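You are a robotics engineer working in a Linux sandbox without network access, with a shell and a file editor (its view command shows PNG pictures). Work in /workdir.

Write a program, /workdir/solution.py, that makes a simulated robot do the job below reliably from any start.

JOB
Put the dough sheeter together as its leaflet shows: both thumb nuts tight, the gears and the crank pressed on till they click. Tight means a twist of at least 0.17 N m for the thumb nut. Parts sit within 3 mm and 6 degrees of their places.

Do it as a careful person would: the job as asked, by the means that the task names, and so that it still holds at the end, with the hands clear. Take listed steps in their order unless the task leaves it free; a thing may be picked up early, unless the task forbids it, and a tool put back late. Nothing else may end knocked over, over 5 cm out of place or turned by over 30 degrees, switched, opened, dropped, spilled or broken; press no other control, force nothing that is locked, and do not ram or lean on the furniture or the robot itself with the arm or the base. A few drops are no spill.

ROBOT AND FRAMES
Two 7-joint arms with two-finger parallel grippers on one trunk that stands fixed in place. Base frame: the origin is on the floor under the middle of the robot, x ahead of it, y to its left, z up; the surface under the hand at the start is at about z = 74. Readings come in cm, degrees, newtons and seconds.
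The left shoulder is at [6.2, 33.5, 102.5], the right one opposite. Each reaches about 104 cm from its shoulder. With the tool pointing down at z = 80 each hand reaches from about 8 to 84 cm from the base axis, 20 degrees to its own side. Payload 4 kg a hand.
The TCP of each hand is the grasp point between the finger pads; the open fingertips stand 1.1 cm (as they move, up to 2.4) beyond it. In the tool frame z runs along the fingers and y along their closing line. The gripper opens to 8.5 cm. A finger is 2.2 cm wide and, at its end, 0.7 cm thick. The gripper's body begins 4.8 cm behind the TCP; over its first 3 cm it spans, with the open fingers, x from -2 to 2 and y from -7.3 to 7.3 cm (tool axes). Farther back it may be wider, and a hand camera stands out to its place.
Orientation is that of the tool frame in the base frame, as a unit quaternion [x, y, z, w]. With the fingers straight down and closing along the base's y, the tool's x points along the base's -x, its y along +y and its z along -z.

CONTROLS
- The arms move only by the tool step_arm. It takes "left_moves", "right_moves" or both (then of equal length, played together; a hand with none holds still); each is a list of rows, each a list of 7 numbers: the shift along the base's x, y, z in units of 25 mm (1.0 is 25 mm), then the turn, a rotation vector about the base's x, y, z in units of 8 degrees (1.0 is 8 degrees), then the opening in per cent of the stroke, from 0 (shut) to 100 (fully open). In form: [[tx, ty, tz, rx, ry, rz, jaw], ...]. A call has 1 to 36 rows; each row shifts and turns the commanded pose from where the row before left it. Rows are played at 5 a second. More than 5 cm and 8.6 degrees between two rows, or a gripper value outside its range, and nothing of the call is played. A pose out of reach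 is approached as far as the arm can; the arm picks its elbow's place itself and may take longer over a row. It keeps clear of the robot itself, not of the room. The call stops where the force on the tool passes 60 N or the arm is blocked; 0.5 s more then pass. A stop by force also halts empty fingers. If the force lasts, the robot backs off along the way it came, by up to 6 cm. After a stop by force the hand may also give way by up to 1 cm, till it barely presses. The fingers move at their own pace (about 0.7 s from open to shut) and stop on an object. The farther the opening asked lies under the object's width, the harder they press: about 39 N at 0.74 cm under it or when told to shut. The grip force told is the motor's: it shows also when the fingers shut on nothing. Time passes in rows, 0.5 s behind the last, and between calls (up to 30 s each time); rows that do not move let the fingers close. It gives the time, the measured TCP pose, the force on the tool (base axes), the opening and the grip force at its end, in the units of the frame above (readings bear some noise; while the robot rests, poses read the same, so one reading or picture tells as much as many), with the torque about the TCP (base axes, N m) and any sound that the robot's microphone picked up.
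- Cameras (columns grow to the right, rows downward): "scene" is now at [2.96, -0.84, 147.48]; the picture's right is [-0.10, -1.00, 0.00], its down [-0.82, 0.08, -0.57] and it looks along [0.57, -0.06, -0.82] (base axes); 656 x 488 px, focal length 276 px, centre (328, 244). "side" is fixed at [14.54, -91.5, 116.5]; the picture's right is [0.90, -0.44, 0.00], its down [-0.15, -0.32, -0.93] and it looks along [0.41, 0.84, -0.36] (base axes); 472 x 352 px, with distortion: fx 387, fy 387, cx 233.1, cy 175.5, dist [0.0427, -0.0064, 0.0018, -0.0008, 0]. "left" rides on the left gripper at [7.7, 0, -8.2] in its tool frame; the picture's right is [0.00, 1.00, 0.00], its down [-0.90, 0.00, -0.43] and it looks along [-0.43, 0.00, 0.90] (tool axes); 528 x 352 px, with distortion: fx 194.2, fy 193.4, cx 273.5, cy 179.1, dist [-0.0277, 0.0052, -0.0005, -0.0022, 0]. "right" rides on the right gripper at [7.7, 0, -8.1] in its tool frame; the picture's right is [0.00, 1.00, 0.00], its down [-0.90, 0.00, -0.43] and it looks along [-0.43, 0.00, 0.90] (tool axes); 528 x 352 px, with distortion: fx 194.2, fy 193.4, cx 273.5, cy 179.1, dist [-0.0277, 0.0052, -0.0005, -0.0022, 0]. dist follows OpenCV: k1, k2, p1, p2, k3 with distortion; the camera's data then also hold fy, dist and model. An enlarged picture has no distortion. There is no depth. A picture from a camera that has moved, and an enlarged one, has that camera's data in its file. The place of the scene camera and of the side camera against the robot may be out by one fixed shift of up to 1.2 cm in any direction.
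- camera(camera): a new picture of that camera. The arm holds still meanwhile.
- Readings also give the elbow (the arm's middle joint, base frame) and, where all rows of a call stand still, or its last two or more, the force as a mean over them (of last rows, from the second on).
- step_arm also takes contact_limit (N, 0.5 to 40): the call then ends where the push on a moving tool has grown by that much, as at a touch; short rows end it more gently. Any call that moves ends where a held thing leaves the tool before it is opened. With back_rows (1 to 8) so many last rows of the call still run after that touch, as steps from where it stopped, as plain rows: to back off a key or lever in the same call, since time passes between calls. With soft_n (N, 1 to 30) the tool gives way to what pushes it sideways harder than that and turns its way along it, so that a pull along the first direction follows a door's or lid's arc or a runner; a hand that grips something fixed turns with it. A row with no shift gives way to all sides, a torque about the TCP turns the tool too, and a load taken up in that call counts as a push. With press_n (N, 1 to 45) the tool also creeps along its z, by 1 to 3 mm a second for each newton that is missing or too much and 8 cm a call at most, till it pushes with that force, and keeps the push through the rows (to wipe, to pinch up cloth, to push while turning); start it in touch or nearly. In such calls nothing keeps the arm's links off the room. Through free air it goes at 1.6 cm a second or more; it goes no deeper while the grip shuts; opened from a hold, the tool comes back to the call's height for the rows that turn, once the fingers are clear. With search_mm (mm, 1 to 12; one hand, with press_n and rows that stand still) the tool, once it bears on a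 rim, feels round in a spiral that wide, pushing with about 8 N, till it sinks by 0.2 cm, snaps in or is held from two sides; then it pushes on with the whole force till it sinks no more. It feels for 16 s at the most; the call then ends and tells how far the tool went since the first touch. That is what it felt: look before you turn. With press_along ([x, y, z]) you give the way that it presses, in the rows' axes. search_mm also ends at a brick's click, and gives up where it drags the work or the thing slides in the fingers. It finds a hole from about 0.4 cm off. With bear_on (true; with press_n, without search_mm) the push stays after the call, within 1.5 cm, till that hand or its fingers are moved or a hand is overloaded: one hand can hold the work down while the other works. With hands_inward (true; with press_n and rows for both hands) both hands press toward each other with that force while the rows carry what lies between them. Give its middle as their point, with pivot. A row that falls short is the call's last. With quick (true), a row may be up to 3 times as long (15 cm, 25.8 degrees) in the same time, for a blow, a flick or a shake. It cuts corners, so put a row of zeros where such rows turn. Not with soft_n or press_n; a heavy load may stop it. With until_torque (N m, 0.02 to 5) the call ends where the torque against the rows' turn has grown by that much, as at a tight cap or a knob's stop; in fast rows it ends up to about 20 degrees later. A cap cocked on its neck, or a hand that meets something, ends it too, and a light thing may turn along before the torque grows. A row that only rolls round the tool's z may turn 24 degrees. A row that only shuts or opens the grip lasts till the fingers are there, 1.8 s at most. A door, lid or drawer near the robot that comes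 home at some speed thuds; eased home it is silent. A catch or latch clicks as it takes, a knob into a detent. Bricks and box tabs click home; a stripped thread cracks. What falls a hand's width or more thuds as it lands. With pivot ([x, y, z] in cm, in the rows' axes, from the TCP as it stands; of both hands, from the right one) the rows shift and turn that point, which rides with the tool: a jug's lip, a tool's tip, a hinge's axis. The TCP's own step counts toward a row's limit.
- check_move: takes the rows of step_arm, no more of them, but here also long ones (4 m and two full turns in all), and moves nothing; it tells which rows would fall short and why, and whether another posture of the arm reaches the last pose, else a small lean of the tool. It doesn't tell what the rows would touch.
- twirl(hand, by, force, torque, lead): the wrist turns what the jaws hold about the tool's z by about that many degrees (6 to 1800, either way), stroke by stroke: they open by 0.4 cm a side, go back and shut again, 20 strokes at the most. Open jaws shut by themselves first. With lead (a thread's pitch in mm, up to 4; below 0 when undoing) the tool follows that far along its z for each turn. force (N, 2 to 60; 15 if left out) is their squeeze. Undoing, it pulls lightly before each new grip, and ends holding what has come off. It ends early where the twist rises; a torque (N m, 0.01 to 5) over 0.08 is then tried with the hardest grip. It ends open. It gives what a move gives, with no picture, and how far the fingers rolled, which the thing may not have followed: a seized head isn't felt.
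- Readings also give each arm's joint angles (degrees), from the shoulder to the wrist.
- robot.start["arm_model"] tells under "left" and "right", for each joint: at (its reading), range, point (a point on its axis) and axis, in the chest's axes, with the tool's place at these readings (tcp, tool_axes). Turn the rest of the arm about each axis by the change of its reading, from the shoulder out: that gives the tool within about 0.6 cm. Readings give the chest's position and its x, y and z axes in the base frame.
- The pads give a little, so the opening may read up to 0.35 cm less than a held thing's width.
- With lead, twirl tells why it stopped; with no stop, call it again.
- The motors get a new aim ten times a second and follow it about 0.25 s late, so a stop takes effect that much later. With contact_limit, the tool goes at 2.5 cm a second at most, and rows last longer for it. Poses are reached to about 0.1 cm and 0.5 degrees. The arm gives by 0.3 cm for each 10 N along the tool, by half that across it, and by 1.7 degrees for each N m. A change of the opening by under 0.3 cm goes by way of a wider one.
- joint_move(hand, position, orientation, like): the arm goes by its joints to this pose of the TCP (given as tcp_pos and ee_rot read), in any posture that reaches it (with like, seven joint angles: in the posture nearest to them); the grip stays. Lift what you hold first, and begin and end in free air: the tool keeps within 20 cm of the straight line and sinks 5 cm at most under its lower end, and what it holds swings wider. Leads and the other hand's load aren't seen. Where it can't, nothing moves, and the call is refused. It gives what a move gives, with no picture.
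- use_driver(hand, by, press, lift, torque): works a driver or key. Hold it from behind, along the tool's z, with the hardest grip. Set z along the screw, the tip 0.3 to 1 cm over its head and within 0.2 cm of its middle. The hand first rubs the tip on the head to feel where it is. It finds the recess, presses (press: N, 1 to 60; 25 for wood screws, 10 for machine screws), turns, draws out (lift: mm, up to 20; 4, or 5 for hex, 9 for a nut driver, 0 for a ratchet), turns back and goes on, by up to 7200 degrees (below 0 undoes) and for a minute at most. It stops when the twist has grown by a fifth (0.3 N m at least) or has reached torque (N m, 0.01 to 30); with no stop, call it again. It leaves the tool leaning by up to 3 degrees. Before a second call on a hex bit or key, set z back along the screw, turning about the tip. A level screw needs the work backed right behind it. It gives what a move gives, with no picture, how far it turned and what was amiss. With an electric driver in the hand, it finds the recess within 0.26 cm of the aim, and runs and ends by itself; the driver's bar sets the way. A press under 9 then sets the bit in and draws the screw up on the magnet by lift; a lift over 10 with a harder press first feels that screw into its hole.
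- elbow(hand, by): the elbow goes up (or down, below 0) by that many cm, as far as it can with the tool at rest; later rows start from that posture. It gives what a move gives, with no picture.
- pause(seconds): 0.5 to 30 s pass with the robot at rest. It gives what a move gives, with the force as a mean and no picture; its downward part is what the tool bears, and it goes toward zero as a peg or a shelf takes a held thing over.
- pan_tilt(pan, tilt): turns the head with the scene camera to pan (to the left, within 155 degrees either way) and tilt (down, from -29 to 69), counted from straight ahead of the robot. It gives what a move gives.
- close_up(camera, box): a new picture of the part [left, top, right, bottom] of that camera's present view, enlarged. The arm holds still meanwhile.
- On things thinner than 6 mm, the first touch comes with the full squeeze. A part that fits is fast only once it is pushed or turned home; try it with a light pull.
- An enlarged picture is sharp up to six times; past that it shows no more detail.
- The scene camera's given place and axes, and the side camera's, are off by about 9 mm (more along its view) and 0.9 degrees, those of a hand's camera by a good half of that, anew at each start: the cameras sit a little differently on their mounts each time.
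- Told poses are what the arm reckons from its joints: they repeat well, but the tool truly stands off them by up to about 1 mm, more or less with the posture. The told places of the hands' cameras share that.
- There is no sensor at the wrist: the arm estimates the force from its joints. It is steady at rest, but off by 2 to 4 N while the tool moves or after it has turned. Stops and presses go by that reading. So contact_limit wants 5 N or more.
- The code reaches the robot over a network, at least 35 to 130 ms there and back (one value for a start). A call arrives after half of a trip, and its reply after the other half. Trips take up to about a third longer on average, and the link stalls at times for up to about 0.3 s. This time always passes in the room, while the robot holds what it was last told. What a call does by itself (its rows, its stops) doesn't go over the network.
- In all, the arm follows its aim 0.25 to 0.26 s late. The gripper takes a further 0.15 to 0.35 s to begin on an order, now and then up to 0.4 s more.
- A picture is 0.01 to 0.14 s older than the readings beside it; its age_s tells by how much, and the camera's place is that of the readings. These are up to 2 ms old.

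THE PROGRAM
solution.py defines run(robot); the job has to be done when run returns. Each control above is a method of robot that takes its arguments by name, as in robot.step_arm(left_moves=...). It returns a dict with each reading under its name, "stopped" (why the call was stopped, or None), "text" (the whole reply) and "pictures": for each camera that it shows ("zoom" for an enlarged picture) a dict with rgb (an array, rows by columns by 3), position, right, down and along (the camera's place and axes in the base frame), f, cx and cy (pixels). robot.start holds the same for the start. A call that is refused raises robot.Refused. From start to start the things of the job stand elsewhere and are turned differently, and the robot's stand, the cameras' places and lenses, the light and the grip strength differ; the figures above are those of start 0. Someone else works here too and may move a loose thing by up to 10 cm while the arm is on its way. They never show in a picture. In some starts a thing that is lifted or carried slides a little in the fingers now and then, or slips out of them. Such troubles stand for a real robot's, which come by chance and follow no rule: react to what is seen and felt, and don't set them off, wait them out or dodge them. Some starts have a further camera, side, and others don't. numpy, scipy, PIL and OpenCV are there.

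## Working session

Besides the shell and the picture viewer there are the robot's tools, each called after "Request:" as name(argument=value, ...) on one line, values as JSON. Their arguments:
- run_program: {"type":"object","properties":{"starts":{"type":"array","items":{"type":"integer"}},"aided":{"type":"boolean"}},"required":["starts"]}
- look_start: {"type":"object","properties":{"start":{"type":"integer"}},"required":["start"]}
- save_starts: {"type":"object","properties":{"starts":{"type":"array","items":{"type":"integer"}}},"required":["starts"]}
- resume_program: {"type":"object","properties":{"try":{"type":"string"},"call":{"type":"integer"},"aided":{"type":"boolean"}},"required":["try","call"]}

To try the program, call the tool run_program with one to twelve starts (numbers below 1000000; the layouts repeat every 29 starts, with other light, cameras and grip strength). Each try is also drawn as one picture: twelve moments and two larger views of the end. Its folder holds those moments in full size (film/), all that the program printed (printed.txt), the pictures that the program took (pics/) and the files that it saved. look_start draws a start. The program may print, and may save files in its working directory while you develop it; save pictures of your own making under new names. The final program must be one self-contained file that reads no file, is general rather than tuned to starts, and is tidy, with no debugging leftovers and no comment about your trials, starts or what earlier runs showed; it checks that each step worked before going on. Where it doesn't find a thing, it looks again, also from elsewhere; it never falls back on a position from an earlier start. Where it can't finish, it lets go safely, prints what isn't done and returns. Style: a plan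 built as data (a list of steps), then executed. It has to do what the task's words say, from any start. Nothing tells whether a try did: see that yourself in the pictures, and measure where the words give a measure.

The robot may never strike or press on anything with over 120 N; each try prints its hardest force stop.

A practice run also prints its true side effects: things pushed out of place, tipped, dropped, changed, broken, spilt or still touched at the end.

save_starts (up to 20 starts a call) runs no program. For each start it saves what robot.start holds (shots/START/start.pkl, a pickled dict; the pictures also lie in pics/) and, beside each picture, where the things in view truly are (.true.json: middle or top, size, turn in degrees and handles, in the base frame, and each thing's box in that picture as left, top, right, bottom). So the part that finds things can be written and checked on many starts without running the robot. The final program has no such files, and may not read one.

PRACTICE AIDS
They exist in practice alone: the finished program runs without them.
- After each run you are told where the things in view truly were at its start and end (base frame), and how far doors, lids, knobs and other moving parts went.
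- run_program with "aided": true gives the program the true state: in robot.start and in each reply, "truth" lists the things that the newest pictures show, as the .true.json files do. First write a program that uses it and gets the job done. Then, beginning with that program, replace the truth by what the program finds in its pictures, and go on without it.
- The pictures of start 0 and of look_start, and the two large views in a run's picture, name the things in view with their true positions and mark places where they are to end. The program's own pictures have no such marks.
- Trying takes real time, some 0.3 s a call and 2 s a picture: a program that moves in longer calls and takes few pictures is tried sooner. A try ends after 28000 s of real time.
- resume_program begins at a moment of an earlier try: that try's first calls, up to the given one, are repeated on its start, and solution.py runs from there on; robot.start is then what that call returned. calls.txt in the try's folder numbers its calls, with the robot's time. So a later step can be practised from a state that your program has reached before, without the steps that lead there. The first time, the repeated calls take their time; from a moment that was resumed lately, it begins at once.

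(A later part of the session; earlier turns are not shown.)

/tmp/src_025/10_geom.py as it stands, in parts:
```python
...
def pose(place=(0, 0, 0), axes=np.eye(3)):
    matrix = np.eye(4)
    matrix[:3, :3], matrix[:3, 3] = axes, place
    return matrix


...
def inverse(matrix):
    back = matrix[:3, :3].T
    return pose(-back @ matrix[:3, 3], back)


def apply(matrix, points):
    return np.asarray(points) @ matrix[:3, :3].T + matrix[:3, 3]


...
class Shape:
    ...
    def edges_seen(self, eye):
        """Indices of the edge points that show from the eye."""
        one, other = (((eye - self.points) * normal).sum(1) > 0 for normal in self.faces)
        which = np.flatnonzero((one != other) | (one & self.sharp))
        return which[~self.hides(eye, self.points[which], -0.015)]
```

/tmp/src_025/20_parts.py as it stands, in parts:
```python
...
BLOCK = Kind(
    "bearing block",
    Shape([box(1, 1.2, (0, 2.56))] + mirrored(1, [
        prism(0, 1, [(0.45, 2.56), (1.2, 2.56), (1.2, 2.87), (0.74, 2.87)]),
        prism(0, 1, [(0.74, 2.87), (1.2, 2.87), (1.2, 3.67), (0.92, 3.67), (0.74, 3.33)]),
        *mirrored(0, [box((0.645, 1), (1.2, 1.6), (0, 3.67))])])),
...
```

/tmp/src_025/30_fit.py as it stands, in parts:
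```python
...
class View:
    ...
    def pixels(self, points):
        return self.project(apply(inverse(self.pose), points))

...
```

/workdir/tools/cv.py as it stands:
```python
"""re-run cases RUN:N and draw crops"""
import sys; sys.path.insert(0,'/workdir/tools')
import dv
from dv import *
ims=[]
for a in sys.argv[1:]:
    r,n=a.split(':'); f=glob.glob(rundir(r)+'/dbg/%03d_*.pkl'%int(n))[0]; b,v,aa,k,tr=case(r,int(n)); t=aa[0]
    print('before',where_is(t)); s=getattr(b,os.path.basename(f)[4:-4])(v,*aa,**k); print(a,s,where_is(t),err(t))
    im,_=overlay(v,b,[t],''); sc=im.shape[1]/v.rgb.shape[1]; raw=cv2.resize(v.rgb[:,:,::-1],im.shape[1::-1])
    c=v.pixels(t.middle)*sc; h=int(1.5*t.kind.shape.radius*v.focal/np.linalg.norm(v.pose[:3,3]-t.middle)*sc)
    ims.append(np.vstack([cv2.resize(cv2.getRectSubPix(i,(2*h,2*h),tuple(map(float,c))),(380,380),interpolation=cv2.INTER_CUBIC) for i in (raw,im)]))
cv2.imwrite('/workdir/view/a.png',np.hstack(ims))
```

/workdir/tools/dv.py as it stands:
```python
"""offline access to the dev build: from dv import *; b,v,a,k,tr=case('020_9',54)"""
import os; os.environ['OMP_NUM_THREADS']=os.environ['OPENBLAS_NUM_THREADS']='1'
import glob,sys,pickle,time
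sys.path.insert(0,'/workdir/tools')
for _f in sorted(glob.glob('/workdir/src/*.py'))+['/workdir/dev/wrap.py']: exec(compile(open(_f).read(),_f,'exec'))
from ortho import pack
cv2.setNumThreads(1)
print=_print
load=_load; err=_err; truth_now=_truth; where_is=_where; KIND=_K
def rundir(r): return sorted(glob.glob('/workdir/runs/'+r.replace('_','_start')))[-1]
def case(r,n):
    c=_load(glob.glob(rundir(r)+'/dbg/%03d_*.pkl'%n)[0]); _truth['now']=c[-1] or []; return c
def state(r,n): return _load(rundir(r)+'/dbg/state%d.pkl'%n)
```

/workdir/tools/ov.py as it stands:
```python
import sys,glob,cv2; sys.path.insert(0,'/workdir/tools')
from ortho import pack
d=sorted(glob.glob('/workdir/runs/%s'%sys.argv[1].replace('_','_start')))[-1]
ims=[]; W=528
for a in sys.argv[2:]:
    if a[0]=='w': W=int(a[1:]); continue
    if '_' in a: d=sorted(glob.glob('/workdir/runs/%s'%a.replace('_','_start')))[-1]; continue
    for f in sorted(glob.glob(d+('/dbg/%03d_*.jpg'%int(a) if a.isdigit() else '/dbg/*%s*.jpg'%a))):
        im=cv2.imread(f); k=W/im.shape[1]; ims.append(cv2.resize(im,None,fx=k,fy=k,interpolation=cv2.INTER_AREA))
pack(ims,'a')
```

Request:
run_program(starts=[2,4,5,6], aided=true)

```text
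start 2: the program ran to its end; ended at 970 s after 492 calls; force stops 0; side effects: none; picture: runs/025_start2/film.png
truly, at the start (base frame, cm): sheeter frame middle [56.3, 11.4, 82.9], turned -81.0 degrees; roller scraper middle [42.2, 44.6, 75.8], turned 10.0 degrees; steel roller middle [57.6, 30.5, 76.5], turned -90.0 degrees; blue roller middle [56.3, 37.5, 76.5], turned -90.0 degrees; bearing block middle [39.1, 33.3, 75.8], turned -28.0 degrees; bearing cap middle [42.5, 20.7, 76.6], turned -171.0 degrees; feed shelf middle [53.2, -16.5, 75.0], turned 14.0 degrees; bearing block middle [42.7, 5.4, 75.8], turned -4.0 degrees; bearing cap middle [74.9, 14.6, 76.2], turned -7.0 degrees; feed shelf middle [50.5, -32.9, 75.0], turned 2.0 degrees; tie bar middle [66.0, 48.4, 75.1], turned 159.0 degrees; gear guard middle [76.0, -19.9, 80.2], turned 4.0 degrees; thumb nut middle [37.4, 28.0, 74.9], turned -81.0 degrees; thumb nut middle [51.6, -8.0, 74.9], turned 150.0 degrees; brass gear middle [66.6, -7.6, 76.5], turned 180.0 degrees; black gear middle [66.6, -12.4, 76.5], turned 180.0 degrees
truly, at the end (base frame, cm): sheeter frame middle [56.3, 11.4, 82.9], turned -81.0 degrees; roller scraper middle [56.1, 12.6, 77.2], turned -81.0 degrees; steel roller middle [56.4, 10.5, 81.2], turned -171.0 degrees; blue roller middle [56.3, 37.5, 76.5], turned -90.0 degrees; bearing block middle [2.0, 19.1, 5.6], turned 166.0 degrees; bearing cap middle [42.5, 20.7, 76.6], turned -171.0 degrees; feed shelf middle [53.2, -16.5, 75.0], turned 14.0 degrees; bearing block middle [57.6, 2.9, 84.0], turned -81.0 degrees; bearing cap middle [74.9, 14.6, 76.2], turned -7.0 degrees; feed shelf middle [50.5, -32.9, 75.0], turned 2.0 degrees; tie bar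 middle [66.0, 48.4, 75.1], turned 159.0 degrees; gear guard middle [76.0, -19.9, 80.2], turned 4.0 degrees; thumb nut middle [37.4, 28.0, 74.9], turned -81.0 degrees; thumb nut middle [51.6, -8.0, 74.9], turned 150.0 degrees; brass gear middle [66.6, -7.6, 76.5], turned 180.0 degrees; black gear middle [66.6, -12.4, 76.5], turned 180.0 degrees
Setback (lay the scraper in the base's channel): the scraper slipped out of the fingers
Setback (lay the scraper in the base's channel): the scraper slipped out of the fingers
Setback (slide a bearing block in at the plain end): the bearing block is not where it seemed to be
Setback (slide a bearing block in at the plain end): the fingers cannot get at the bearing block
Setback (slide a bearing block in at the plain end): the bearing block is not where it seemed to be
Setback (slide a bearing block in at the plain end): the bearing block is not between the fingers
Setback (slide a bearing block in at the plain end): the bearing block is not to be seen
FAILED step 6 sim 970 real 1181 cpu 490

start 4: the program ran to its end; ended at 261 s after 106 calls; force stops 0; side effects: none; picture: runs/025_start4/film.png
truly, at the start (base frame, cm): sheeter frame middle [57.0, 1.3, 82.9], turned -96.0 degrees; roller scraper middle [42.7, 41.8, 75.8], turned -163.0 degrees; steel roller middle [52.6, 20.5, 76.5], turned -90.0 degrees; blue roller middle [51.3, 27.5, 76.5], turned -90.0 degrees; bearing block middle [33.0, 19.0, 75.8], turned 106.0 degrees; bearing cap middle [30.7, 27.1, 76.2], turned 10.0 degrees; feed shelf middle [42.2, -26.5, 75.0], turned 0.0 degrees; bearing block middle [42.4, -12.4, 75.8], turned -14.0 degrees; bearing cap middle [42.9, -2.9, 76.2], turned 0.0 degrees; feed shelf middle [41.0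, -40.4, 75.0], turned -87.0 degrees; tie bar middle [49.7, 34.5, 75.1], turned 6.0 degrees; gear guard middle [73.6, -30.3, 80.2], turned 148.0 degrees; thumb nut middle [32.9, -15.7, 74.9], turned 102.0 degrees; thumb nut middle [42.9, -19.4, 74.9], turned 66.0 degrees; brass gear middle [61.6, -17.6, 76.5], turned 180.0 degrees; black gear middle [61.6, -22.4, 76.5], turned 180.0 degrees
truly, at the end (base frame, cm): sheeter frame middle [57.0, 1.3, 82.9], turned -96.0 degrees; roller scraper middle [55.1, 2.8, 76.3], turned 84.0 degrees; steel roller middle [52.6, 20.5, 76.5], turned -90.0 degrees; blue roller middle [51.3, 27.5, 76.5], turned -90.0 degrees; bearing block middle [33.0, 19.0, 75.8], turned 106.0 degrees; bearing cap middle [30.7, 27.1, 76.2], turned 10.0 degrees; feed shelf middle [42.2, -26.5, 75.0], turned 0.0 degrees; bearing block middle [42.4, -12.4, 75.8], turned -14.0 degrees; bearing cap middle [42.9, -2.9, 76.2], turned 0.0 degrees; feed shelf middle [41.0, -40.4, 75.0], turned -87.0 degrees; tie bar middle [49.7, 34.5, 75.1], turned 6.0 degrees; gear guard middle [73.6, -30.3, 80.2], turned 148.0 degrees; thumb nut middle [32.9, -15.7, 74.9], turned 102.0 degrees; thumb nut middle [42.9, -19.4, 74.9], turned 66.0 degrees; brass gear middle [61.6, -17.6, 76.5], turned 180.0 degrees; black gear middle [61.6, -22.4, 76.5], turned 180.0 degrees
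Setback (lay the scraper in the base's channel): the scraper does not sit right
Setback (lay the scraper in the base's channel): the fingers cannot get at the scraper
Setback (lay the scraper in the base's channel): the fingers cannot get at the scraper
Setback (lay the scraper in the base's channel): the fingers cannot get at the scraper
FAILED step 3 sim 261 real 285 cpu 90

start 5: the program ran to its end; ended at 823 s after 355 calls; force stops 0; side effects: none; picture: runs/025_start5/film.png
truly, at the start (base frame, cm): sheeter frame middle [53.4, 13.0, 82.9], turned -88.0 degrees; roller scraper middle [48.5, 54.4, 75.8], turned -111.0 degrees; steel roller middle [57.5, 30.5, 76.5], turned -90.0 degrees; blue roller middle [56.3, 37.5, 76.5], turned -90.0 degrees; bearing block middle [37.1, 33.4, 75.8], turned 103.0 degrees; bearing cap middle [37.5, -6.7, 76.2], turned 89.0 degrees; feed shelf middle [56.5, -10.6, 75.0], turned -111.0 degrees; bearing block middle [41.7, 35.6, 75.8], turned 179.0 degrees; bearing cap middle [37.9, 0.5, 76.2], turned 90.0 degrees; feed shelf middle [48.0, -30.8, 75.0], turned 8.0 degrees; tie bar middle [65.7, 45.2, 75.1], turned 15.0 degrees; gear guard middle [44.8, -13.8, 80.2], turned 58.0 degrees; thumb nut middle [45.5, -6.6, 74.9], turned 119.0 degrees; thumb nut middle [35.3, 5.6, 74.9], turned -97.0 degrees; brass gear middle [66.6, -7.6, 76.5], turned -180.0 degrees; black gear middle [66.6, -12.4, 76.5], turned -180.0 degrees
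truly, at the end (base frame, cm): sheeter frame middle [53.4, 13.0, 82.9], turned -88.0 degrees; roller scraper middle [53.4, 14.3, 77.2], turned -88.0 degrees; steel roller middle [53.5, 12.2, 81.2], turned -178.0 degrees; blue roller middle [66.0, 52.0, 76.0], turned -90.0 degrees; bearing block middle [53.8, 4.4, 84.0], turned 92.0 degrees; bearing cap middle [37.5, -6.7, 76.2], turned 89.0 degrees; feed shelf middle [56.5, -10.6, 75.0], turned -111.0 degrees; bearing block middle [47.2, -22.8, 75.8], turned 60.0 degrees; bearing cap middle [37.9, 0.5, 76.2], turned 90.0 degrees; feed shelf middle [48.0, -30.8, 75.0], turned 8.0 degrees; tie bar middle [65.7, 45.2, 75.1], turned 15.0 degrees; gear guard middle [44.8, -13.8, 80.2], turned 58.0 degrees; thumb nut middle [45.5, -6.6, 74.9], turned 119.0 degrees; thumb nut middle [35.3, 5.6, 74.9], turned -97.0 degrees; brass gear middle [66.6, -7.6, 76.5], turned -180.0 degrees; black gear middle [66.6, -12.4, 76.5], turned -180.0 degrees
Setback (lay the steel roller in the lower slots): the fingers cannot get at the steel roller
Setback (slide a bearing block in at the gear end): the bearing block is not between the fingers
Setback (slide a bearing block in at the plain end): the bearing block could not be taken up
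Setback (slide a bearing block in at the plain end): the bearing block stopped 4.9 cm short of its seat
Setback (slide a bearing block in at the plain end): the bearing block stopped 5.3 cm short of its seat
Setback (slide a bearing block in at the plain end): the bearing block could not reach its seat as it was held
FAILED step 6 sim 823 real 788 cpu 210

start 6: the program ran to its end; ended at 734 s after 307 calls; force stops 0; side effects: none; picture: runs/025_start6/film.png
truly, at the start (base frame, cm): sheeter frame middle [58.1, 18.4, 82.9], turned -94.0 degrees; roller scraper middle [48.0, 56.0, 75.8], turned 0.0 degrees; steel roller middle [57.6, 35.5, 76.5], turned -90.0 degrees; blue roller middle [56.3, 42.5, 76.5], turned -90.0 degrees; bearing block middle [39.0, 33.7, 75.8], turned 95.0 degrees; bearing cap middle [38.6, 42.9, 76.2], turned -103.0 degrees; feed shelf middle [43.4, -7.2, 75.0], turned 176.0 degrees; bearing block middle [44.0, 14.7, 75.8], turned -91.0 degrees; bearing cap middle [35.0, 20.8, 76.2], turned 169.0 degrees; feed shelf middle [49.2, -19.7, 75.0], turned -1.0 degrees; tie bar middle [59.6, 50.7, 75.1], turned -9.0 degrees; gear guard middle [70.1, -25.2, 80.2], turned -94.0 degrees; thumb nut middle [36.1, 1.8, 74.9], turned 149.0 degrees; thumb nut middle [36.3, 9.3, 74.9], turned -135.0 degrees; brass gear middle [66.6, -2.6, 76.5], turned 180.0 degrees; black gear middle [66.6, -7.4, 76.5], turned 180.0 degrees
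truly, at the end (base frame, cm): sheeter frame middle [58.1, 18.4, 82.9], turned -94.0 degrees; roller scraper middle [58.2, 19.6, 77.2], turned 86.0 degrees; steel roller middle [58.1, 17.5, 81.2], turned 176.0 degrees; blue roller middle [56.3, 42.5, 76.5], turned -90.0 degrees; bearing block middle [57.6, 9.8, 84.0], turned 86.0 degrees; bearing cap middle [38.6, 42.9, 76.2], turned -103.0 degrees; feed shelf middle [43.4, -7.2, 75.0], turned 176.0 degrees; bearing block middle [12.8, 16.7, 5.6], turned -70.0 degrees; bearing cap middle [35.0, 20.8, 76.2], turned 169.0 degrees; feed shelf middle [49.2, -19.7, 75.0], turned -1.0 degrees; tie bar middle [59.6, 50.7, 75.1], turned -9.0 degrees; gear guard middle [70.1, -25.2, 80.2], turned -94.0 degrees; thumb nut middle [36.1, 1.8, 74.9], turned 149.0 degrees; thumb nut middle [18.9, -4.9, 5.7], turned 148.0 degrees; brass gear middle [66.6, -2.6, 76.5], turned 180.0 degrees; black gear middle [66.6, -7.4, 76.5], turned 180.0 degrees
Setback (slide a bearing block in at the plain end): the fingers cannot get at the bearing block
Setback (slide a bearing block in at the plain end): the fingers cannot get at the bearing block
Setback (slide a bearing block in at the plain end): the bearing block is not where it seemed to be
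Setback (slide a bearing block in at the plain end): the fingers cannot get at the bearing block
Setback (slide a bearing block in at the plain end): the bearing block is not between the fingers
FAILED step 6 sim 734 real 1003 cpu 468
```

```bash
cd /workdir && tools/l 025_2 6 6 'track_frame|find_frame| study |found.*[a-z] [0-9.]*s$' | cut -c1-170 | head -40; echo; tools/l 025_6 6 6 'track_frame|find_frame| study |found.*[a-z] [0-9.]*s$' | cut -c1-170 | head -30
```

```text
 503.6 STEP 6 call 259 real 569 cpu 184: slide a bearing block in at the plain end
 503.6 route bearing block right cost 19.7 w 2.0 tilts [75, 7] open [3.5, 3.5] 
 520.2 #77 settle bearing block .12/35 d[. . . . . .] [67.53 -17.63 77.96] yaw 90.7 up [.05 .99 .16] low 2.04 ERR [9.93 -20.53 -6.04]
 520.2 pick bearing block False w 3.48
 520.2 route bearing block right cost 18.2 w 2.0 tilts [75, 7] open [3.5, 3.5] 
 526.4 #79 settle bearing block .48/32 d[. . . . . .] [68.58 -18.72 79.51] yaw -89.5 up [-.12 .98 .16] low 3.53 ERR [10.98 -21.62 -4.49]
 526.4 Setback (slide a bearing block in at the plain end): the bearing block is not where it seemed to be
 585.5 #84 found bearing block [51.6 20.13 76.44] ERR [-6. 17.23 -7.56]
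 593.9 #87 settle bearing block .57/4 d[-. -.01 -. -.03 . . ] [54.15 20.75 77.29] yaw -170.5 low 1.45 ERR [-3.45 17.85 -6.71]
 593.9 route bearing block NONE
 593.9 shove right tilt 15 [54.15 20.75 77.29] yaw -170.5 low 1.45
 593.9 Setback (slide a bearing block in at the plain end): the fingers cannot get at the bearing block
 593.9 route bearing block NONE
 625.2 Setback (slide a bearing block in at the plain end): the bearing block is not where it seemed to be
 725.1 #100 found bearing block [67.97 -18.07 76.5 ] ERR [10.37 -20.97 -7.5 ]
 731.0 #102 settle bearing block .59/32 d[-.06 -. .01 . -.07 .04] [68.49 -14.56 75.94] yaw 151.9 up [1. .08 -.04] low .74 ERR [10.89 -17.46 -8.06]
 731.0 route bearing block NONE
 731.0 route bearing block right cost 4.9 w 3.2 tilts [0, 5] open [4.7, 4.7] 
 758.4 #103 settle bearing block .67/21 d[.24 -.11 .39 -.98 -18.02 -5.16] [68.46 -14.27 75.6 ] yaw 114.6 up [.92 .17 -.34] low -.23 ERR [10.86 -17.17 -8.4 ]
 758.4 pick bearing block False w 4.72
 758.4 route bearing block NONE
 758.4 route bearing block right cost 7.3 w 3.2 tilts [15, 11] open [4.7, 4.7] 
 782.4 #104 settle bearing block .57/25 d[.31 -.23 -.1 -2.11 -10.68 -4.69] [68.31 -14.4 75.6 ] yaw 113.4 up [.83 .26 -.5 ] low -.56 ERR [10.71 -17.3 -8.4 ]
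 782.4 pick bearing block False w 4.72
 782.4 route bearing block NONE
 782.4 route bearing block right cost 8.5 w 3.2 tilts [15, 22] open [4.7, 4.7] 
 798.8 #105 settle bearing block .59/19 d[-.18 -.23 .32 -2.73 .09 -4.89] [68.25 -14.22 75.26] yaw 120.6 up [.8 .35 -.48] low -.99 ERR [10.65 -17.12 -8.74]
 807.2 pick bearing block None w 4.72
 807.2 Setback (slide a bearing block in at the plain end): the bearing block is not between the fingers
 909.5 #117 found bearing block [67.91 -18.08 76.08] ERR [10.31 -20.98 -7.92]
 916.4 #119 settle bearing block .48/31 d[. . . . . .] [68.71 -18.69 79.66] yaw -90.4 up [-.28 -.94 -.18] low 3.54 ERR [11.11 -21.59 -4.34]
 958.2 #125 found bearing block [22.64 -47.59 78. ] ERR [-34.96 -50.49 -6. ]
 965.3 Setback (slide a bearing block in at the plain end): the bearing block is not to be seen
 965.3 END call 491
 970.2 FAILED step 6 sim 970 real 1181 cpu 490

 406.0 STEP 6 call 197 real 472 cpu 155: slide a bearing block in at the plain end
 406.0 route bearing block NONE
 406.0 shove left tilt 0 [59.42 12.09 76.93] yaw -6.2 up [-.5 .86 .12] low .84
 406.0 Setback (slide a bearing block in at the plain end): the fingers cannot get at the bearing block
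 406.0 route bearing block NONE
 440.1 #59 settle bearing block .45/17 d[.12 -.65 -.02 -8.73 -1.49 .82] [60.16 8.01 80.79] yaw 88.3 up [-.01 -.99 -.16] low 4.91 ERR [2.56 -1.79 -3.21]
 440.1 route bearing block NONE
 440.1 shove left tilt 5 [60.16 8.01 80.79] yaw 88.3 up [-.01 -.99 -.16] low 4.91
 440.1 Setback (slide a bearing block in at the plain end): the fingers cannot get at the bearing block
 440.1 route bearing block NONE
 471.1 Setback (slide a bearing block in at the plain end): the bearing block is not where it seemed to be
 577.5 #71 found bearing block [24.4 17.23 75.75] ERR [-33.2 7.43 -8.25]
 594.3 #73 found bearing block [24.93 30.88 75.6 ] ERR [-32.67 21.08 -8.4 ]
 617.3 #76 found bearing block [71.34 -40.68 75.3 ] ERR [13.74 -50.48 -8.7 ]
 624.1 #78 settle bearing block .41/32 d[-.07 -.41 -.07 -3.37 .72 -.33] [68.6 -39.53 77.97] yaw -178.3 up [-.34 -.93 .11] low 1.93 ERR [11. -49.33 -6.03]
 624.1 route bearing block NONE
 624.1 route bearing block right cost 13.6 w 3.7 tilts [15, 8] open [5.2, 5.2] 
 652.6 #79 settle bearing block .40/38 d[-1.39 -1.7 .6 -5.47 1.36 5.05] [69.35 -39.92 79.92] yaw -179.4 up [-.42 -.91 .01] low 4.02 ERR [11.75 -49.72 -4.08]
 652.6 pick bearing block False w 5.25
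 652.6 route bearing block right cost 10.4 w 2.0 tilts [45, 49] open [3.5, 2.7] 
 662.0 #80 settle bearing block .04/34 d[. . . . . .] [69.35 -39.92 79.92] yaw -179.4 up [-.42 -.91 .01] low 4.02 ERR [11.75 -49.72 -4.08]
 662.0 pick bearing block False w 2.72
 662.0 route bearing block right cost 10.4 w 2.0 tilts [45, 49] open [3.5, 2.7] 
 670.0 #82 settle bearing block .46/24 d[.02 .46 -.26 18.01 -.49 .17] [71.35 -40.26 75.71] yaw -.0 up [-.11 .96 -.26] low -.42 ERR [13.75 -50.06 -8.29]
 670.0 route bearing block NONE
 670.0 shove right tilt 7 [71.35 -40.26 75.71] yaw -.0 up [-.11 .96 -.26] low -.42
 670.0 Setback (slide a bearing block in at the plain end): the fingers cannot get at the bearing block
 670.0 route bearing block NONE
 703.0 #84 settle bearing block .47/29 d[.03 .33 -. . -.21 1.57] [71.36 -40.21 77.9 ] yaw .0 up [-.01 1. -.08] low 2.14 ERR [13.76 -50.01 -6.1 ]
 703.0 route bearing block right cost 20.1 w 2.0 tilts [75, 20] open [3.5, 3.5] 
```

```bash
cd /workdir && tools/l 025_2 5 5 'track_frame|find_frame| study | route |found.*[a-z] [0-9.]*s$' | cut -c1-170 | head -14; echo; tools/l 025_6 4 5 'track_|find_frame| study | route |tip_|found.*[a-z] [0-9.]*s$' | cut -c1-170 | head -24; grep -E "thud" runs/025_start{2,6}/log.txt | cut -c1-60,130-200;  python3 tools/ov.py 025_2 w380 79 87 102 025_6 59 78 82 71
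```

```text
 293.6 STEP 5 call 147 real 305 cpu 85: slide a bearing block in at the gear end
 300.4 #46 settle bearing block .62/37 d[-. .02 .05 .27 -.29 .12] [39.09 33.41 75.83] yaw 152.5 low -.01 ERR [-.01 .11 .03]
 311.5 #47 settle bearing block .72/35 d[-.04 .06 -.01 .17 -.1 .17] [39.11 33.34 75.82] yaw 152.7 low -.02 ERR [.01 .04 .02]
 320.8 pick bearing block True w 2.00
 323.5 DROP lift bearing block [39.11 33.42 88.88]
 324.7 c161 left {} [39.1, 33.44, 88.85] F [-.9, 3.4, -1.4] T [-.43, -.13, .12] w 4.08 thud 
 324.7 Setback (slide a bearing block in at the gear end): the bearing block DROP
 326.5 c162 left {} [39.04, 33.43, 98.89] F [-.7, 1.8, -.3] T [-.24, -.03, .07] w 4.08 thud 
 371.8 #51 found bearing block [57.6 20.77 75.87] ERR [14.9 15.37 .07]
 400.7 #56 found bearing block [57.93 16.99 84.45] ERR [15.23 11.59 8.65]
 431.2 #61 found bearing block [44.08 23.32 77.13] ERR [1.38 17.92 1.33]
 437.6 #63 settle bearing block .29/28 d[.38 1.4 -.08 .05 .13 2.66] [44.11 23.43 75.6 ] yaw -179.9 up [. -1. -.] low -.00 ERR [1.41 18.03 -.2 ]
 452.2 #65 found bearing block [64.82 -18.21 78.58] ERR [22.12 -23.61 2.78]
 457.7 #67 settle bearing block .49/32 d[-.12 1.17 . .02 -.08 13.43] [67.53 -17.63 77.96] yaw 90.7 up [.05 .99 .16] low 2.04 ERR [24.83 -23.03 2.16]

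 181.2 STEP 4 call 83 real 215 cpu 68: lay the steel roller in the lower slots
 195.9 #23 settle steel roller .47/61 d[. . -.01 -.03 .04 .02] [57.54 35.45 76.51] yaw .3 low .50 ERR [-.06 -.05 .01]
 211.3 #24 settle steel roller .45/57 d[-.01 .03 .05 -. . -.06] [57.53 35.47 76.56] yaw .2 low .55 ERR [-.07 -.03 .06]
 221.0 pick steel roller True w 3.97
 226.0 DROP carry .85 steel roller [72.86 39.6 99.42]
 227.2 c99 left {} [72.81, 39.57, 99.46] F [2.7, -1.6, -2.3] T [.12, .39, -.09] w 6.0 thud 
 227.2 Setback (lay the steel roller in the lower slots): the steel roller DROP
 230.6 #25 found steel roller [73.63 35.27 76. ] ERR [.03 -.03 -. ]
 237.2 #28 settle steel roller .47/66 d[.01 -. .09 .07 -.08 -.03] [73.61 35.26 75.97] yaw -83.3 low -.04 ERR [.01 -.04 -.03]
 245.3 #29 settle steel roller .48/58 d[-.04 -.01 .03 .02 . .14] [73.6 35.3 76. ] yaw -83.1 low -.01 ERR [. . -.]
 255.2 pick steel roller True w 3.97
 270.4 c122 left {'contact_limit': 7} [58.15, 19.34, 82.07] F [-.6, 1.9, -.2] T [-.41, -.04, -.11] w 3.97 14: TOUCH 
 270.4 feel_home tool-goal in frame [-.01 . -.01] rot [.01 -.05 .21]
 273.4 #35 seat_miss steel roller .48/55 d[.04 -.02 .02 -.02 -.29 .08] [.07 .3 ] ERR [-.04 -.02 -.01]
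 273.4 STEP 5 call 125 real 304 cpu 98: slide a bearing block in at the gear end
 279.3 #37 settle bearing block .56/34 d[.02 . .08 . .16 -.05] [43.95 14.59 75.83] yaw -90.9 low -.01 ERR [-.05 -.11 .03]
 289.2 #38 settle bearing block .72/33 d[-. -.04 -.01 -.08 .01 .15] [43.92 14.59 75.82] yaw -90.8 low -.02 ERR [-.08 -.11 .02]
 298.2 pick bearing block True w 2.00
 300.4 DROP carry .50 bearing block [51.12 12.02 99.64]
 301.6 c139 left {} [51.12, 12.03, 99.65] F [-1.8, -2.2, -1.0] T [.45, -.18, .09] w 3.97 thud 
 301.6 Setback (slide a bearing block in at the gear end): the bearing block DROP
 302.9 c140 joint_move left {} [54.5, 11.84, 99.04] F [-2.3, -2.1, -1.0] T [.24, -.35, .18] w 3.97 thud, thud 
 304.4 #39 found bearing block [32.23 19.16 76.44] ERR [-6.77 -14.54 .64]
 358.1 #44 found bearing block [58.16 12.06 88.86] ERR [19.16 -21.64 13.06]
runs/025_start2/log.txt: 171.4     c79 step_arm left {} [38. 
runs/025_start2/log.txt: 243.8     c120 step_arm left {} [55d 
runs/025_start2/log.txt: 324.7     c161 step_arm left {} [39thud 
runs/025_start2/log.txt: 326.5     c162 step_arm left {} [39 thud 
runs/025_start6/log.txt: 121.6     c59 step_arm left {} [53.hud 
runs/025_start6/log.txt: 227.2     c99 step_arm left {} [72.ud 
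runs/025_start6/log.txt: 301.6     c139 step_arm left {} [51 thud 
runs/025_start6/log.txt: 302.9     c140 joint_move left {} [  thud, thud 
```

View /workdir/view/a.png

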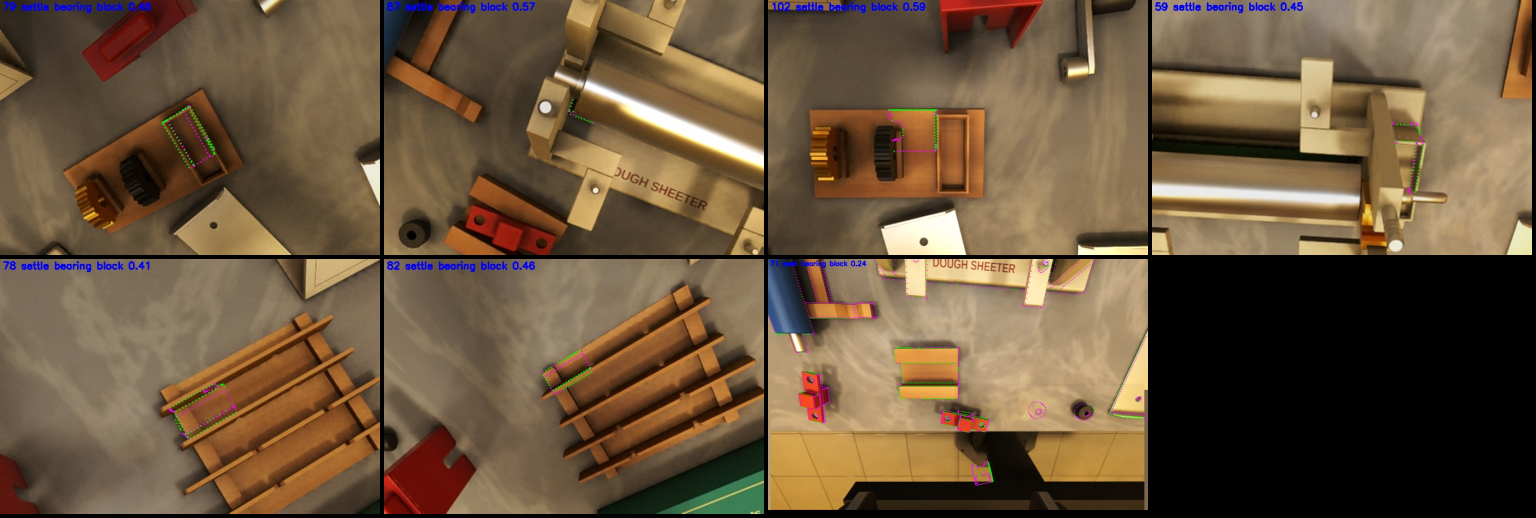

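```bash
cd /workdir && tools/l 025_4 3 3 'track_frame|find_frame| study | route |found.*[a-z] [0-9.]*s$' | cut -c1-170 | sed -n 5,24p; echo; tools/l 025_5 4 6 'track_frame|find_frame| study | route |tip_|TOUCH|found.*[a-z] [0-9.]*s$' | cut -c1-170 | head -60
```

```text
 116.5 DROP lift scraper [40.73 41.23 88.94]
 117.7 c53 left {} [40.73, 41.24, 88.95] F [1.9, -.6, -2.0] T [.17, .24, .0] w 2.73 thud 
 117.7 Setback (lay the scraper in the base's channel): the scraper DROP
 122.4 #12 found scraper [41.84 43.34 74.96] ERR [.04 -.06 .16]
 125.6 #14 settle scraper .66/88 d[. -.02 -.01 . .04 -.11] [41.88 43.38 75.11] yaw 14.5 up [.03 -.96 -.28] low .07 ERR [.08 -.02 .31]
 140.1 #15 settle scraper .67/90 d[-.04 .27 .19 -1.59 -.63 1.81] [41.81 43.45 74.75] yaw 14.6 up [-. -.95 -.31] low -.00 ERR [.01 .05 -.05]
 149.3 pick scraper True w 1.05
 161.7 #16 track_hold scraper .49/62 d[-.09 .18 .19 1.94 -1.22 .02] ERR [-.13 -.19 -.09]
 175.3 hand_over w .68
 180.0 #17 track_hold scraper .54/64 d[.06 .01 .04 .74 .03 -.09] ERR [-.1 -.12 .03]
 189.1 #19 track_hold scraper .50/63 d[-.01 -. .01 -.41 -.18 -.13] ERR [-.05 -.16 .05]
 194.0 c85 right {'contact_limit': 7} [57.21, 3.72, 79.73] F [1.9, -.7, 2.6] T [-.01, .28, .22] w .68 11: TOUCH 
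 194.0 feel_home tool-goal in frame [.02 .04 .03] rot [-.2 -.02 -.13]
 196.9 #22 seat_miss scraper .26/100 d[. . . . . .] [inf inf] ERR [-.05 -.15 .06]
 196.9 Setback (lay the scraper in the base's channel): the scraper does not sit right
 202.6 #25 settle scraper .67/37 d[.05 -. -. .02 -1.24 -.02] [56.85 1.41 79. ] yaw 83.6 up [-.05 .05 -1. ] low 2.77 ERR [-.25 -1.09 1.8 ]
 234.0 shove left tilt 0 [51.29 2.02 79.01] yaw 83.6 up [-.05 .05 -1. ] low 2.78
 241.4 #28 settle scraper .61/81 d[.11 -.11 -.03 -.41 -.89 3.51] [54.99 2.82 76.59] yaw 82.9 up [-.06 -.91 -.41] low 1.26 ERR [-.11 .02 .29]
 241.4 shove left tilt 15 [54.99 2.82 76.59] yaw 82.9 up [-.06 -.91 -.41] low 1.26
 241.4 Setback (lay the scraper in the base's channel): the fingers cannot get at the scraper

 192.8 STEP 4 call 84 real 224 cpu 65: lay the steel roller in the lower slots
 211.6 #25 settle steel roller .44/57 d[-.18 -.02 .52 1.78 2.75 .11] [53.08 30.49 76.63] yaw -179.6 up [-.09 .03 1. ] low .08 ERR [-4.42 -.01 .13]
 221.6 #26 settle steel roller .46/60 d[.3 .02 -.29 1.67 4.99 -.17] [57.5 30.52 76.54] yaw .1 low .53 ERR [-. .02 .04]
 231.3 pick steel roller True w 3.97
 233.8 DROP lift steel roller [55.25 30.71 89.21]
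 235.2 c101 left {} [55.25, 30.73, 89.24] F [-.3, .2, .4] T [.27, -.09, -.07] w 5.99 thud 
 235.2 Setback (lay the steel roller in the lower slots): the steel roller DROP
 240.2 #27 found steel roller [57.09 30.5 76.54] ERR [-.01 -. .04]
 245.9 #30 settle steel roller .42/66 d[.02 . .03 -.08 .37 -. ] [57.06 30.51 76.5 ] yaw .1 low .49 ERR [-.04 .01 -. ]
 258.0 #32 settle blue roller .52/57 d[-. -. .03 -.01 -.01 . ] [56.32 37.51 76.49] yaw .2 low .49 ERR [.02 .01 -.01]
 265.8 #33 settle blue roller .56/53 d[-.01 -.05 .06 -.01 .18 -.02] [56.31 37.45 76.54] yaw .1 low .52 ERR [.01 -.05 .04]
 275.8 pick blue roller True w 3.97
 284.2 c126 left {'contact_limit': 7} [65.37, 52.01, 76.87] F [-1.2, 1.6, -.8] T [-.16, -.16, .14] w 3.97 16: TOUCH 
 287.2 set_down [65.38 51.95 84.87]
 297.0 #36 settle steel roller .39/64 d[-.06 . -.2 .03 .64 .04] [56.65 30.55 76.02] yaw .3 low .02 ERR [-.45 .05 -.48]
 297.0 shove left tilt 5 [56.65 30.55 76.02] yaw .3 low .02
 297.0 Setback (lay the steel roller in the lower slots): the fingers cannot get at the steel roller
 330.7 #39 settle steel roller .40/65 d[.22 -. .25 .05 .44 -.09] [56.95 30.52 76.48] yaw .2 low .46 ERR [-.15 .02 -.02]
 339.5 #40 settle steel roller .52/57 d[.22 -.03 .08 .01 .31 -.15] [57.17 30.49 76.55] yaw .0 low .53 ERR [.07 -.01 .05]
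 348.9 pick steel roller True w 3.97
 352.2 #41 track_hold steel roller .53/40 d[.02 -.04 .02 .03 .1 -.01] ERR [-.04 -.07 -.03]
 358.6 #43 track_hold steel roller .54/40 d[-.07 . -.04 -.05 -.24 -.05] ERR [.02 -.03 .07]
 364.0 c151 left {'contact_limit': 7} [53.36, 13.98, 82.1] F [-.6, 1.0, -3.4] T [-.04, -.04, .19] w 3.97 14: TOUCH 
 364.0 feel_home tool-goal in frame [-.05 .01 .04] rot [.23 .15 .17]
 367.0 #46 seat_miss steel roller .48/56 d[.01 .01 .07 -.28 -.14 -. ] [.02 .37] ERR [-.03 -.05 -.02]
 367.0 STEP 5 call 154 real 402 cpu 141: slide a bearing block in at the gear end
 373.1 #48 settle bearing block .56/37 d[-.08 -.05 -.31 .21 -.23 . ] [37.1 33.4 75.83] yaw -76.5 low -.01 ERR [. . .03]
 381.6 #49 settle bearing block .73/33 d[.02 -.04 -.01 -.05 .01 -.08] [37.07 33.38 75.82] yaw -76.6 low -.02 ERR [-.03 -.02 .02]
 389.1 pick bearing block None w 3.48
 389.1 Setback (slide a bearing block in at the gear end): the bearing block is not between the fingers
 395.1 #50 found bearing block [37.1 27.71 75.71] ERR [-.1 -.09 -.09]
 401.8 #52 settle bearing block .62/37 d[-.02 .08 .15 .46 .3 .1 ] [37.13 27.71 75.82] yaw -97.9 low -.02 ERR [-.07 -.09 .02]
 405.4 #54 settle bearing block .65/34 d[-.03 -. .1 -. -.01 .02] [41.64 35.65 75.83] yaw 179.5 low -.01 ERR [-.06 .05 .03]
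 414.9 #55 settle bearing block .72/33 d[.03 .05 -. .1 .04 -.13] [41.61 35.6 75.82] yaw 179.4 low -.01 ERR [-.09 . .02]
 424.2 pick bearing block True w 2.00
 427.1 DROP carry .46 bearing block [50.61 23.49 100.02]
 428.3 Setback (slide a bearing block in at the gear end): the bearing block DROP
 431.5 #56 found bearing block [64.01 26.51 75.55] ERR [.01 .01 -.05]
 439.6 #58 settle bearing block .59/32 d[-.08 -.2 -.06 -3.18 -.3 3.23] [64.07 26.58 76.05] yaw -176.8 up [-.05 -1. -.06] low .31 ERR [.07 .08 .45]
 446.8 #59 settle bearing block .73/33 d[.01 .03 .04 .39 -.03 .13] [37.15 27.75 75.83] yaw -98.0 low -.01 ERR [-.05 -.05 .03]
 456.1 pick bearing block True w 2.00
 459.0 #60 track_hold bearing block .58/29 d[-.01 -.03 -. .04 -.61 .04] ERR [-.05 -.06 .02]
 463.4 #62 track_hold bearing block .63/29 d[.01 -. -.01 -.04 .03 -.05] ERR [-.05 -.06 -.05]
 471.2 c207 left {'contact_limit': 7} [53.72, 4.35, 86.03] F [.8, -.4, 1.3] T [-.08, .13, .18] w 2.0 27: TOUCH 
 471.2 feel_home tool-goal in frame [.01 -.04 .03] rot [-.15 -.02 .2 ]
 474.2 #65 seat_miss bearing block .60/17 d[-.01 .01 -.07 -.01 -.06 -.29] [.03 .08] ERR [-.07 -.03 -.01]
 474.2 STEP 6 call 210 real 496 cpu 164: slide a bearing block in at the plain end
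 489.5 #66 settle bearing block .58/27 d[.15 .56 .11 3.24 .37 -2.75] [63.94 26.49 75.58] yaw -177.1 up [-. -1. .] low -.02 ERR [-.06 -.01 -.02]
 499.0 pick bearing block True w 2.00
 502.4 DROP carry .62 bearing block [55.17 41.45 98.06]
 503.6 c221 left {} [55.17, 41.46, 98.08] F [1.0, 1.5, -1.4] T [-.29, .17, .12] w 3.97 thud 
 503.6 Setback (slide a bearing block in at the plain end): the bearing block DROP
 506.2 #67 found bearing block [58.65 32.26 76.2 ] ERR [.05 -.04 .3 ]
 513.8 #69 settle bearing block .55/40 d[-.07 -.1 -.02 -.56 .46 .17] [58.56 32.19 75.59] yaw 89.1 up [.35 .94 -.01] low -.27 ERR [-.04 -.11 -.31]
 532.2 #70 settle bearing block .67/34 d[.15 -.01 -.04 -.94 .38 1.23] [58.52 32.34 75.67] yaw 89.5 up [.37 .93 .01] low -.20 ERR [-.08 .04 -.23]
 542.2 pick bearing block True w 2.00
 556.2 c239 left {'contact_limit': 7} [47.61, 47.27, 77.44] F [.8, .2, -2.9] T [.05, -.06, .03] w 2.0 17: TOUCH 
 559.2 set_down [46.56 45.42 85.21]
 578.4 #72 settle bearing block .47/33 d[-. -.08 -.03 -.68 -1.02 2.21] [48.01 48.1 75.59] yaw -30.7 up [. -1. .] low -.01 ERR [.01 .1 -.01]
 594.6 #73 settle bearing block .41/34 d[.09 -.02 -.33 -. -.48 .11] [47.9 47.79 75.62] yaw -30.2 up [-. -1. .] low .01 ERR [-.1 -.21 .02]
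```

```bash
cd /workdir && tools/l 025_5 6 6 'track_frame|find_frame| study | route |tip_|TOUCH|found.*[a-z] [0-9.]*s$' | sed 's/ d\[[^]]*\]//' | cut -c1-170 | sed -n 15,45p; python3 tools/cv.py 025_4:22 025_4:25 025_5:72 025_5:73 025_5:36 | grep -v before
```

```text
 603.8 pick bearing block True w 2.00
 618.0 c257 left {'contact_limit': 7} [70.02, 23.17, 77.24] F [-.6, .4, 1.9] T [-.04, -.03, .08] w 2.0 16: TOUCH 
 621.0 set_down [70.06 28.8 82.91]
 627.3 #75 settle bearing block .44/27 [70.04 21.22 75.61] yaw -179.9 up [. -1. -.] low .01 
 650.9 #76 settle bearing block .56/29 [70.04 21.68 76.17] yaw -179.1 up [-.01 -.94 -.35] low .03 
 650.9 pick bearing block False w 3.51
 658.4 #77 settle bearing block .50/33 [70.11 21.77 76.03] yaw -179.5 up [-.01 -.79 -.62] low -.37 
 658.4 pick bearing block False w 3.51
 665.0 #78 settle bearing block .48/36 [70.09 21.83 76.12] yaw -179.7 up [-.01 -.95 -.32] low .01 
 665.0 pick bearing block False w 3.51
 671.6 #79 settle bearing block .51/33 [70.11 21.8 76.06] yaw -179.8 up [-.01 -.8 -.6 ] low -.33 
 671.6 pick bearing block False w 3.51
 678.2 #80 settle bearing block .48/36 [70.11 21.87 76.09] yaw -179.8 up [-.01 -.96 -.29] low .02 
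 678.2 pick bearing block False w 3.51
 678.2 Setback (slide a bearing block in at the plain end): the bearing block could not be taken up
 684.9 #81 settle bearing block .49/34 [70.09 21.61 76.02] yaw -179.5 up [-.01 -.89 -.45] low -.25 
 684.9 pick bearing block False w 3.51
 691.2 #82 settle bearing block .50/33 [70.06 21.66 76.06] yaw -179.4 up [-.01 -.9 -.44] low -.19 
 700.8 pick bearing block True w 2.00
 708.9 #83 track_hold bearing block .57/31 ERR [-.28 -. -.17]
 714.3 #85 track_hold bearing block .57/27 ERR [-.31 .06 -.16]
 718.3 c303 right {'contact_limit': 7} [50.42, 23.88, 93.19] F [-3.0, 1.3, -.8] T [-.05, .14, -.05] w 2.0 7: TOUCH 
 720.9 c305 right {'contact_limit': 7} [50.38, 23.84, 93.0] F [-2.9, -.6, -1.1] T [.14, .33, -.04] w 2.0 5: TOUCH 
 724.0 c307 right {'contact_limit': 7} [50.29, 24.13, 92.1] F [-3.1, .6, -1.0] T [-.12, -.03, -.17] w 2.0 8: TOUCH 
 726.5 c309 right {'contact_limit': 7} [50.31, 24.06, 92.03] F [-.7, .1, -.1] T [.03, .05, .09] w 2.0 4: TOUCH 
 729.2 c311 right {'contact_limit': 7} [50.29, 24.04, 91.82] F [2.8, .3, 1.0] T [-.03, .25, .02] w 2.0 5: TOUCH 
 731.7 c313 right {'contact_limit': 7} [50.3, 23.84, 91.84] F [.3, .2, 2.4] T [-.07, .18, -.02] w 2.0 4: TOUCH 
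 734.3 c315 right {'contact_limit': 7} [50.28, 24.28, 91.83] F [-.5, -.4, .4] T [.12, -.16, -.01] w 2.0 5: TOUCH 
 736.6 c317 right {'contact_limit': 7} [50.26, 24.11, 91.97] F [-3.2, -.8, .3] T [.15, .0, -.09] w 2.0 4: TOUCH 
 739.3 c319 right {'contact_limit': 7} [50.27, 24.0, 91.81] F [1.1, -.4, 1.1] T [.01, -.17, .14] w 2.0 5: TOUCH 
 748.2 c320 right {'press_n': 9, 'search_mm': 3} [50.27, 24.26, 91.8] F [-1.5, -1.6, 1.8] T [.18, -.36, .17] w 2.0 3: it sank and bears again, or is held from two sides 
025_4:22 (inf, inf) [57.05  2.35 77.26] yaw 83.6 up [0. 0. 1.] low 1.45 ERR [-0.05 -0.15  0.06] tilt 0
025_4:25 0.6065668642689238 [56.85  1.41 79.  ] yaw 83.6 up [-0.05  0.05 -1.  ] low 2.77 ERR [-0.25 -1.09  1.8 ] tilt 0
025_5:72 0.503506248085972 [48.01 48.1  75.59] yaw -30.7 up [ 0. -1.  0.] low -0.01 ERR [ 0.01  0.1  -0.01] tilt 90
025_5:73 0.439587828214233 [47.9  47.79 75.62] yaw -30.2 up [-0. -1.  0.] low 0.01 ERR [-0.1  -0.21  0.02] tilt 90
025_5:36 0.49186399338333514 [56.65 30.55 76.02] yaw 0.3 up [-0. -0.  1.] low 0.02 ERR [-0.45  0.05 -0.48] tilt 90
```

View /workdir/view/a.png

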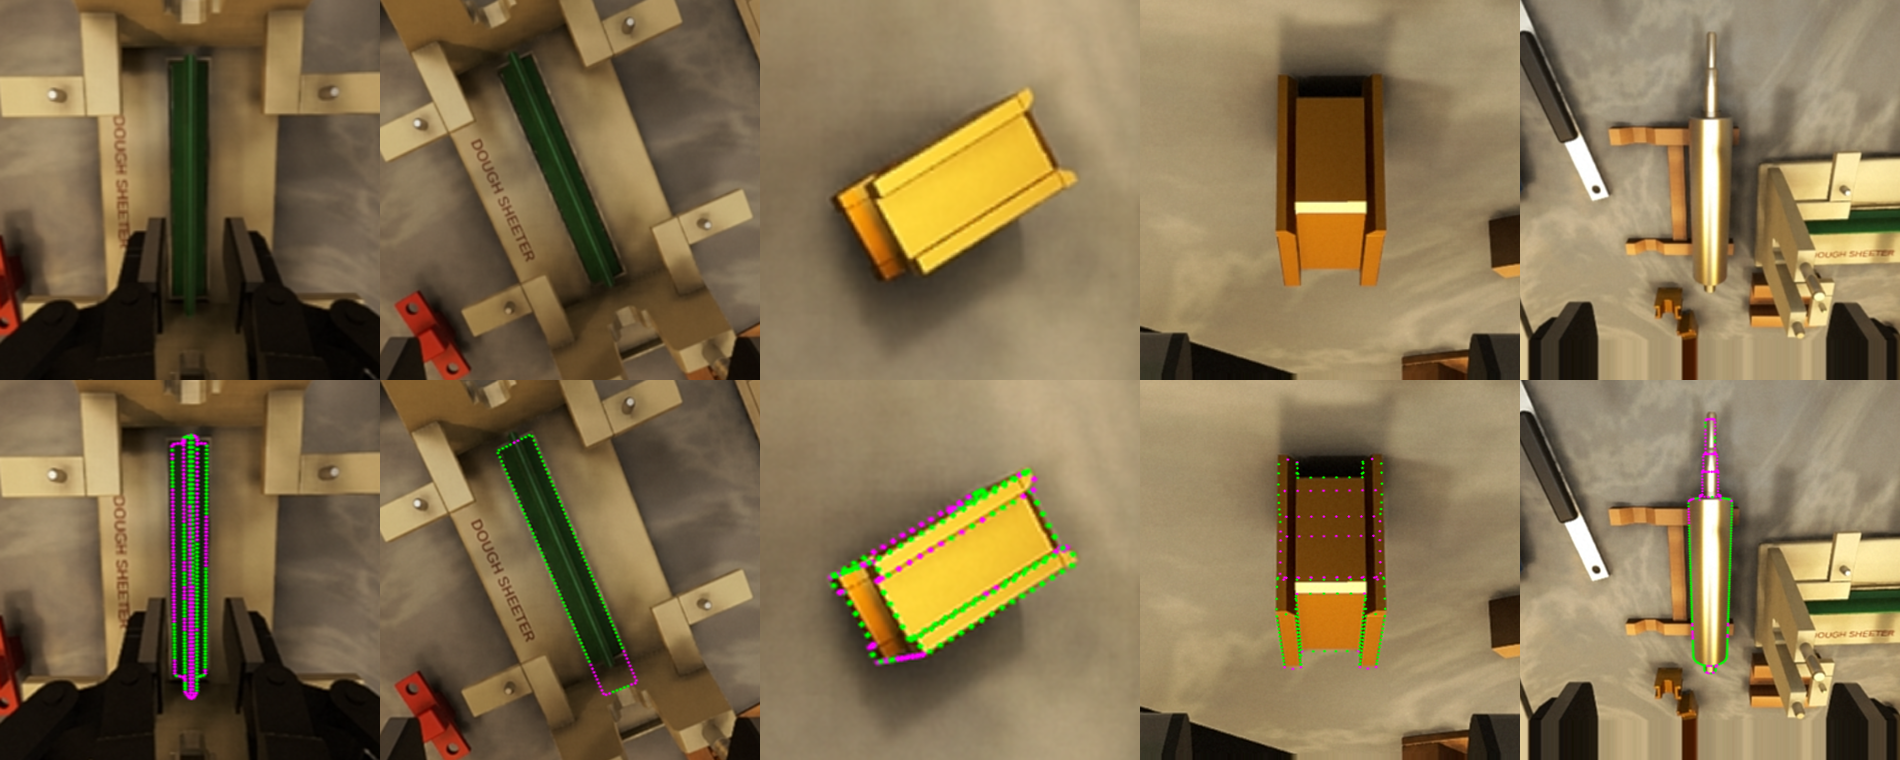

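```bash
cd /workdir && cat > /tmp/t5.py <<'E'
import sys; sys.path.insert(0,'/workdir/tools')
from dv import *
ims=[]
for r,n in (('025_5',73),('025_5',76),('025_5',77),('025_5',70),('025_5',83)):
    b,v,aa,k,tr=case(r,n); t=aa[0]; t=getattr(t,'held',t)
    c=v.pixels(t.middle); h=int(1.15*t.kind.shape.radius*v.focal/np.linalg.norm(v.pose[:3,3]-t.middle))
    ims.append(cv2.resize(cv2.getRectSubPix(v.rgb[:,:,::-1].copy(),(2*h,2*h),tuple(map(float,c))),(300,300),interpolation=cv2.INTER_CUBIC))
    if n==73:
        e=apply(inverse(t.pose),v.pose[:3,3]); p=BLOCK.shape.points[BLOCK.shape.edges_seen(e)]; print(e,np.unique(p[abs(p[:,0])<0.5][:,1:].round(2),axis=0).tolist())
cv2.imwrite('view/a.png',np.hstack(ims))
E
python3 /tmp/t5.py
```

```text
[-0.15 -7.37 19.96] [[-1.2, 0.0], [-1.2, 3.67], [-0.92, 3.67], [-0.74, 3.33], [-0.45, 2.56], [0.45, 2.56], [0.74, 2.87], [0.92, 3.67], [1.2, 3.67]]
```

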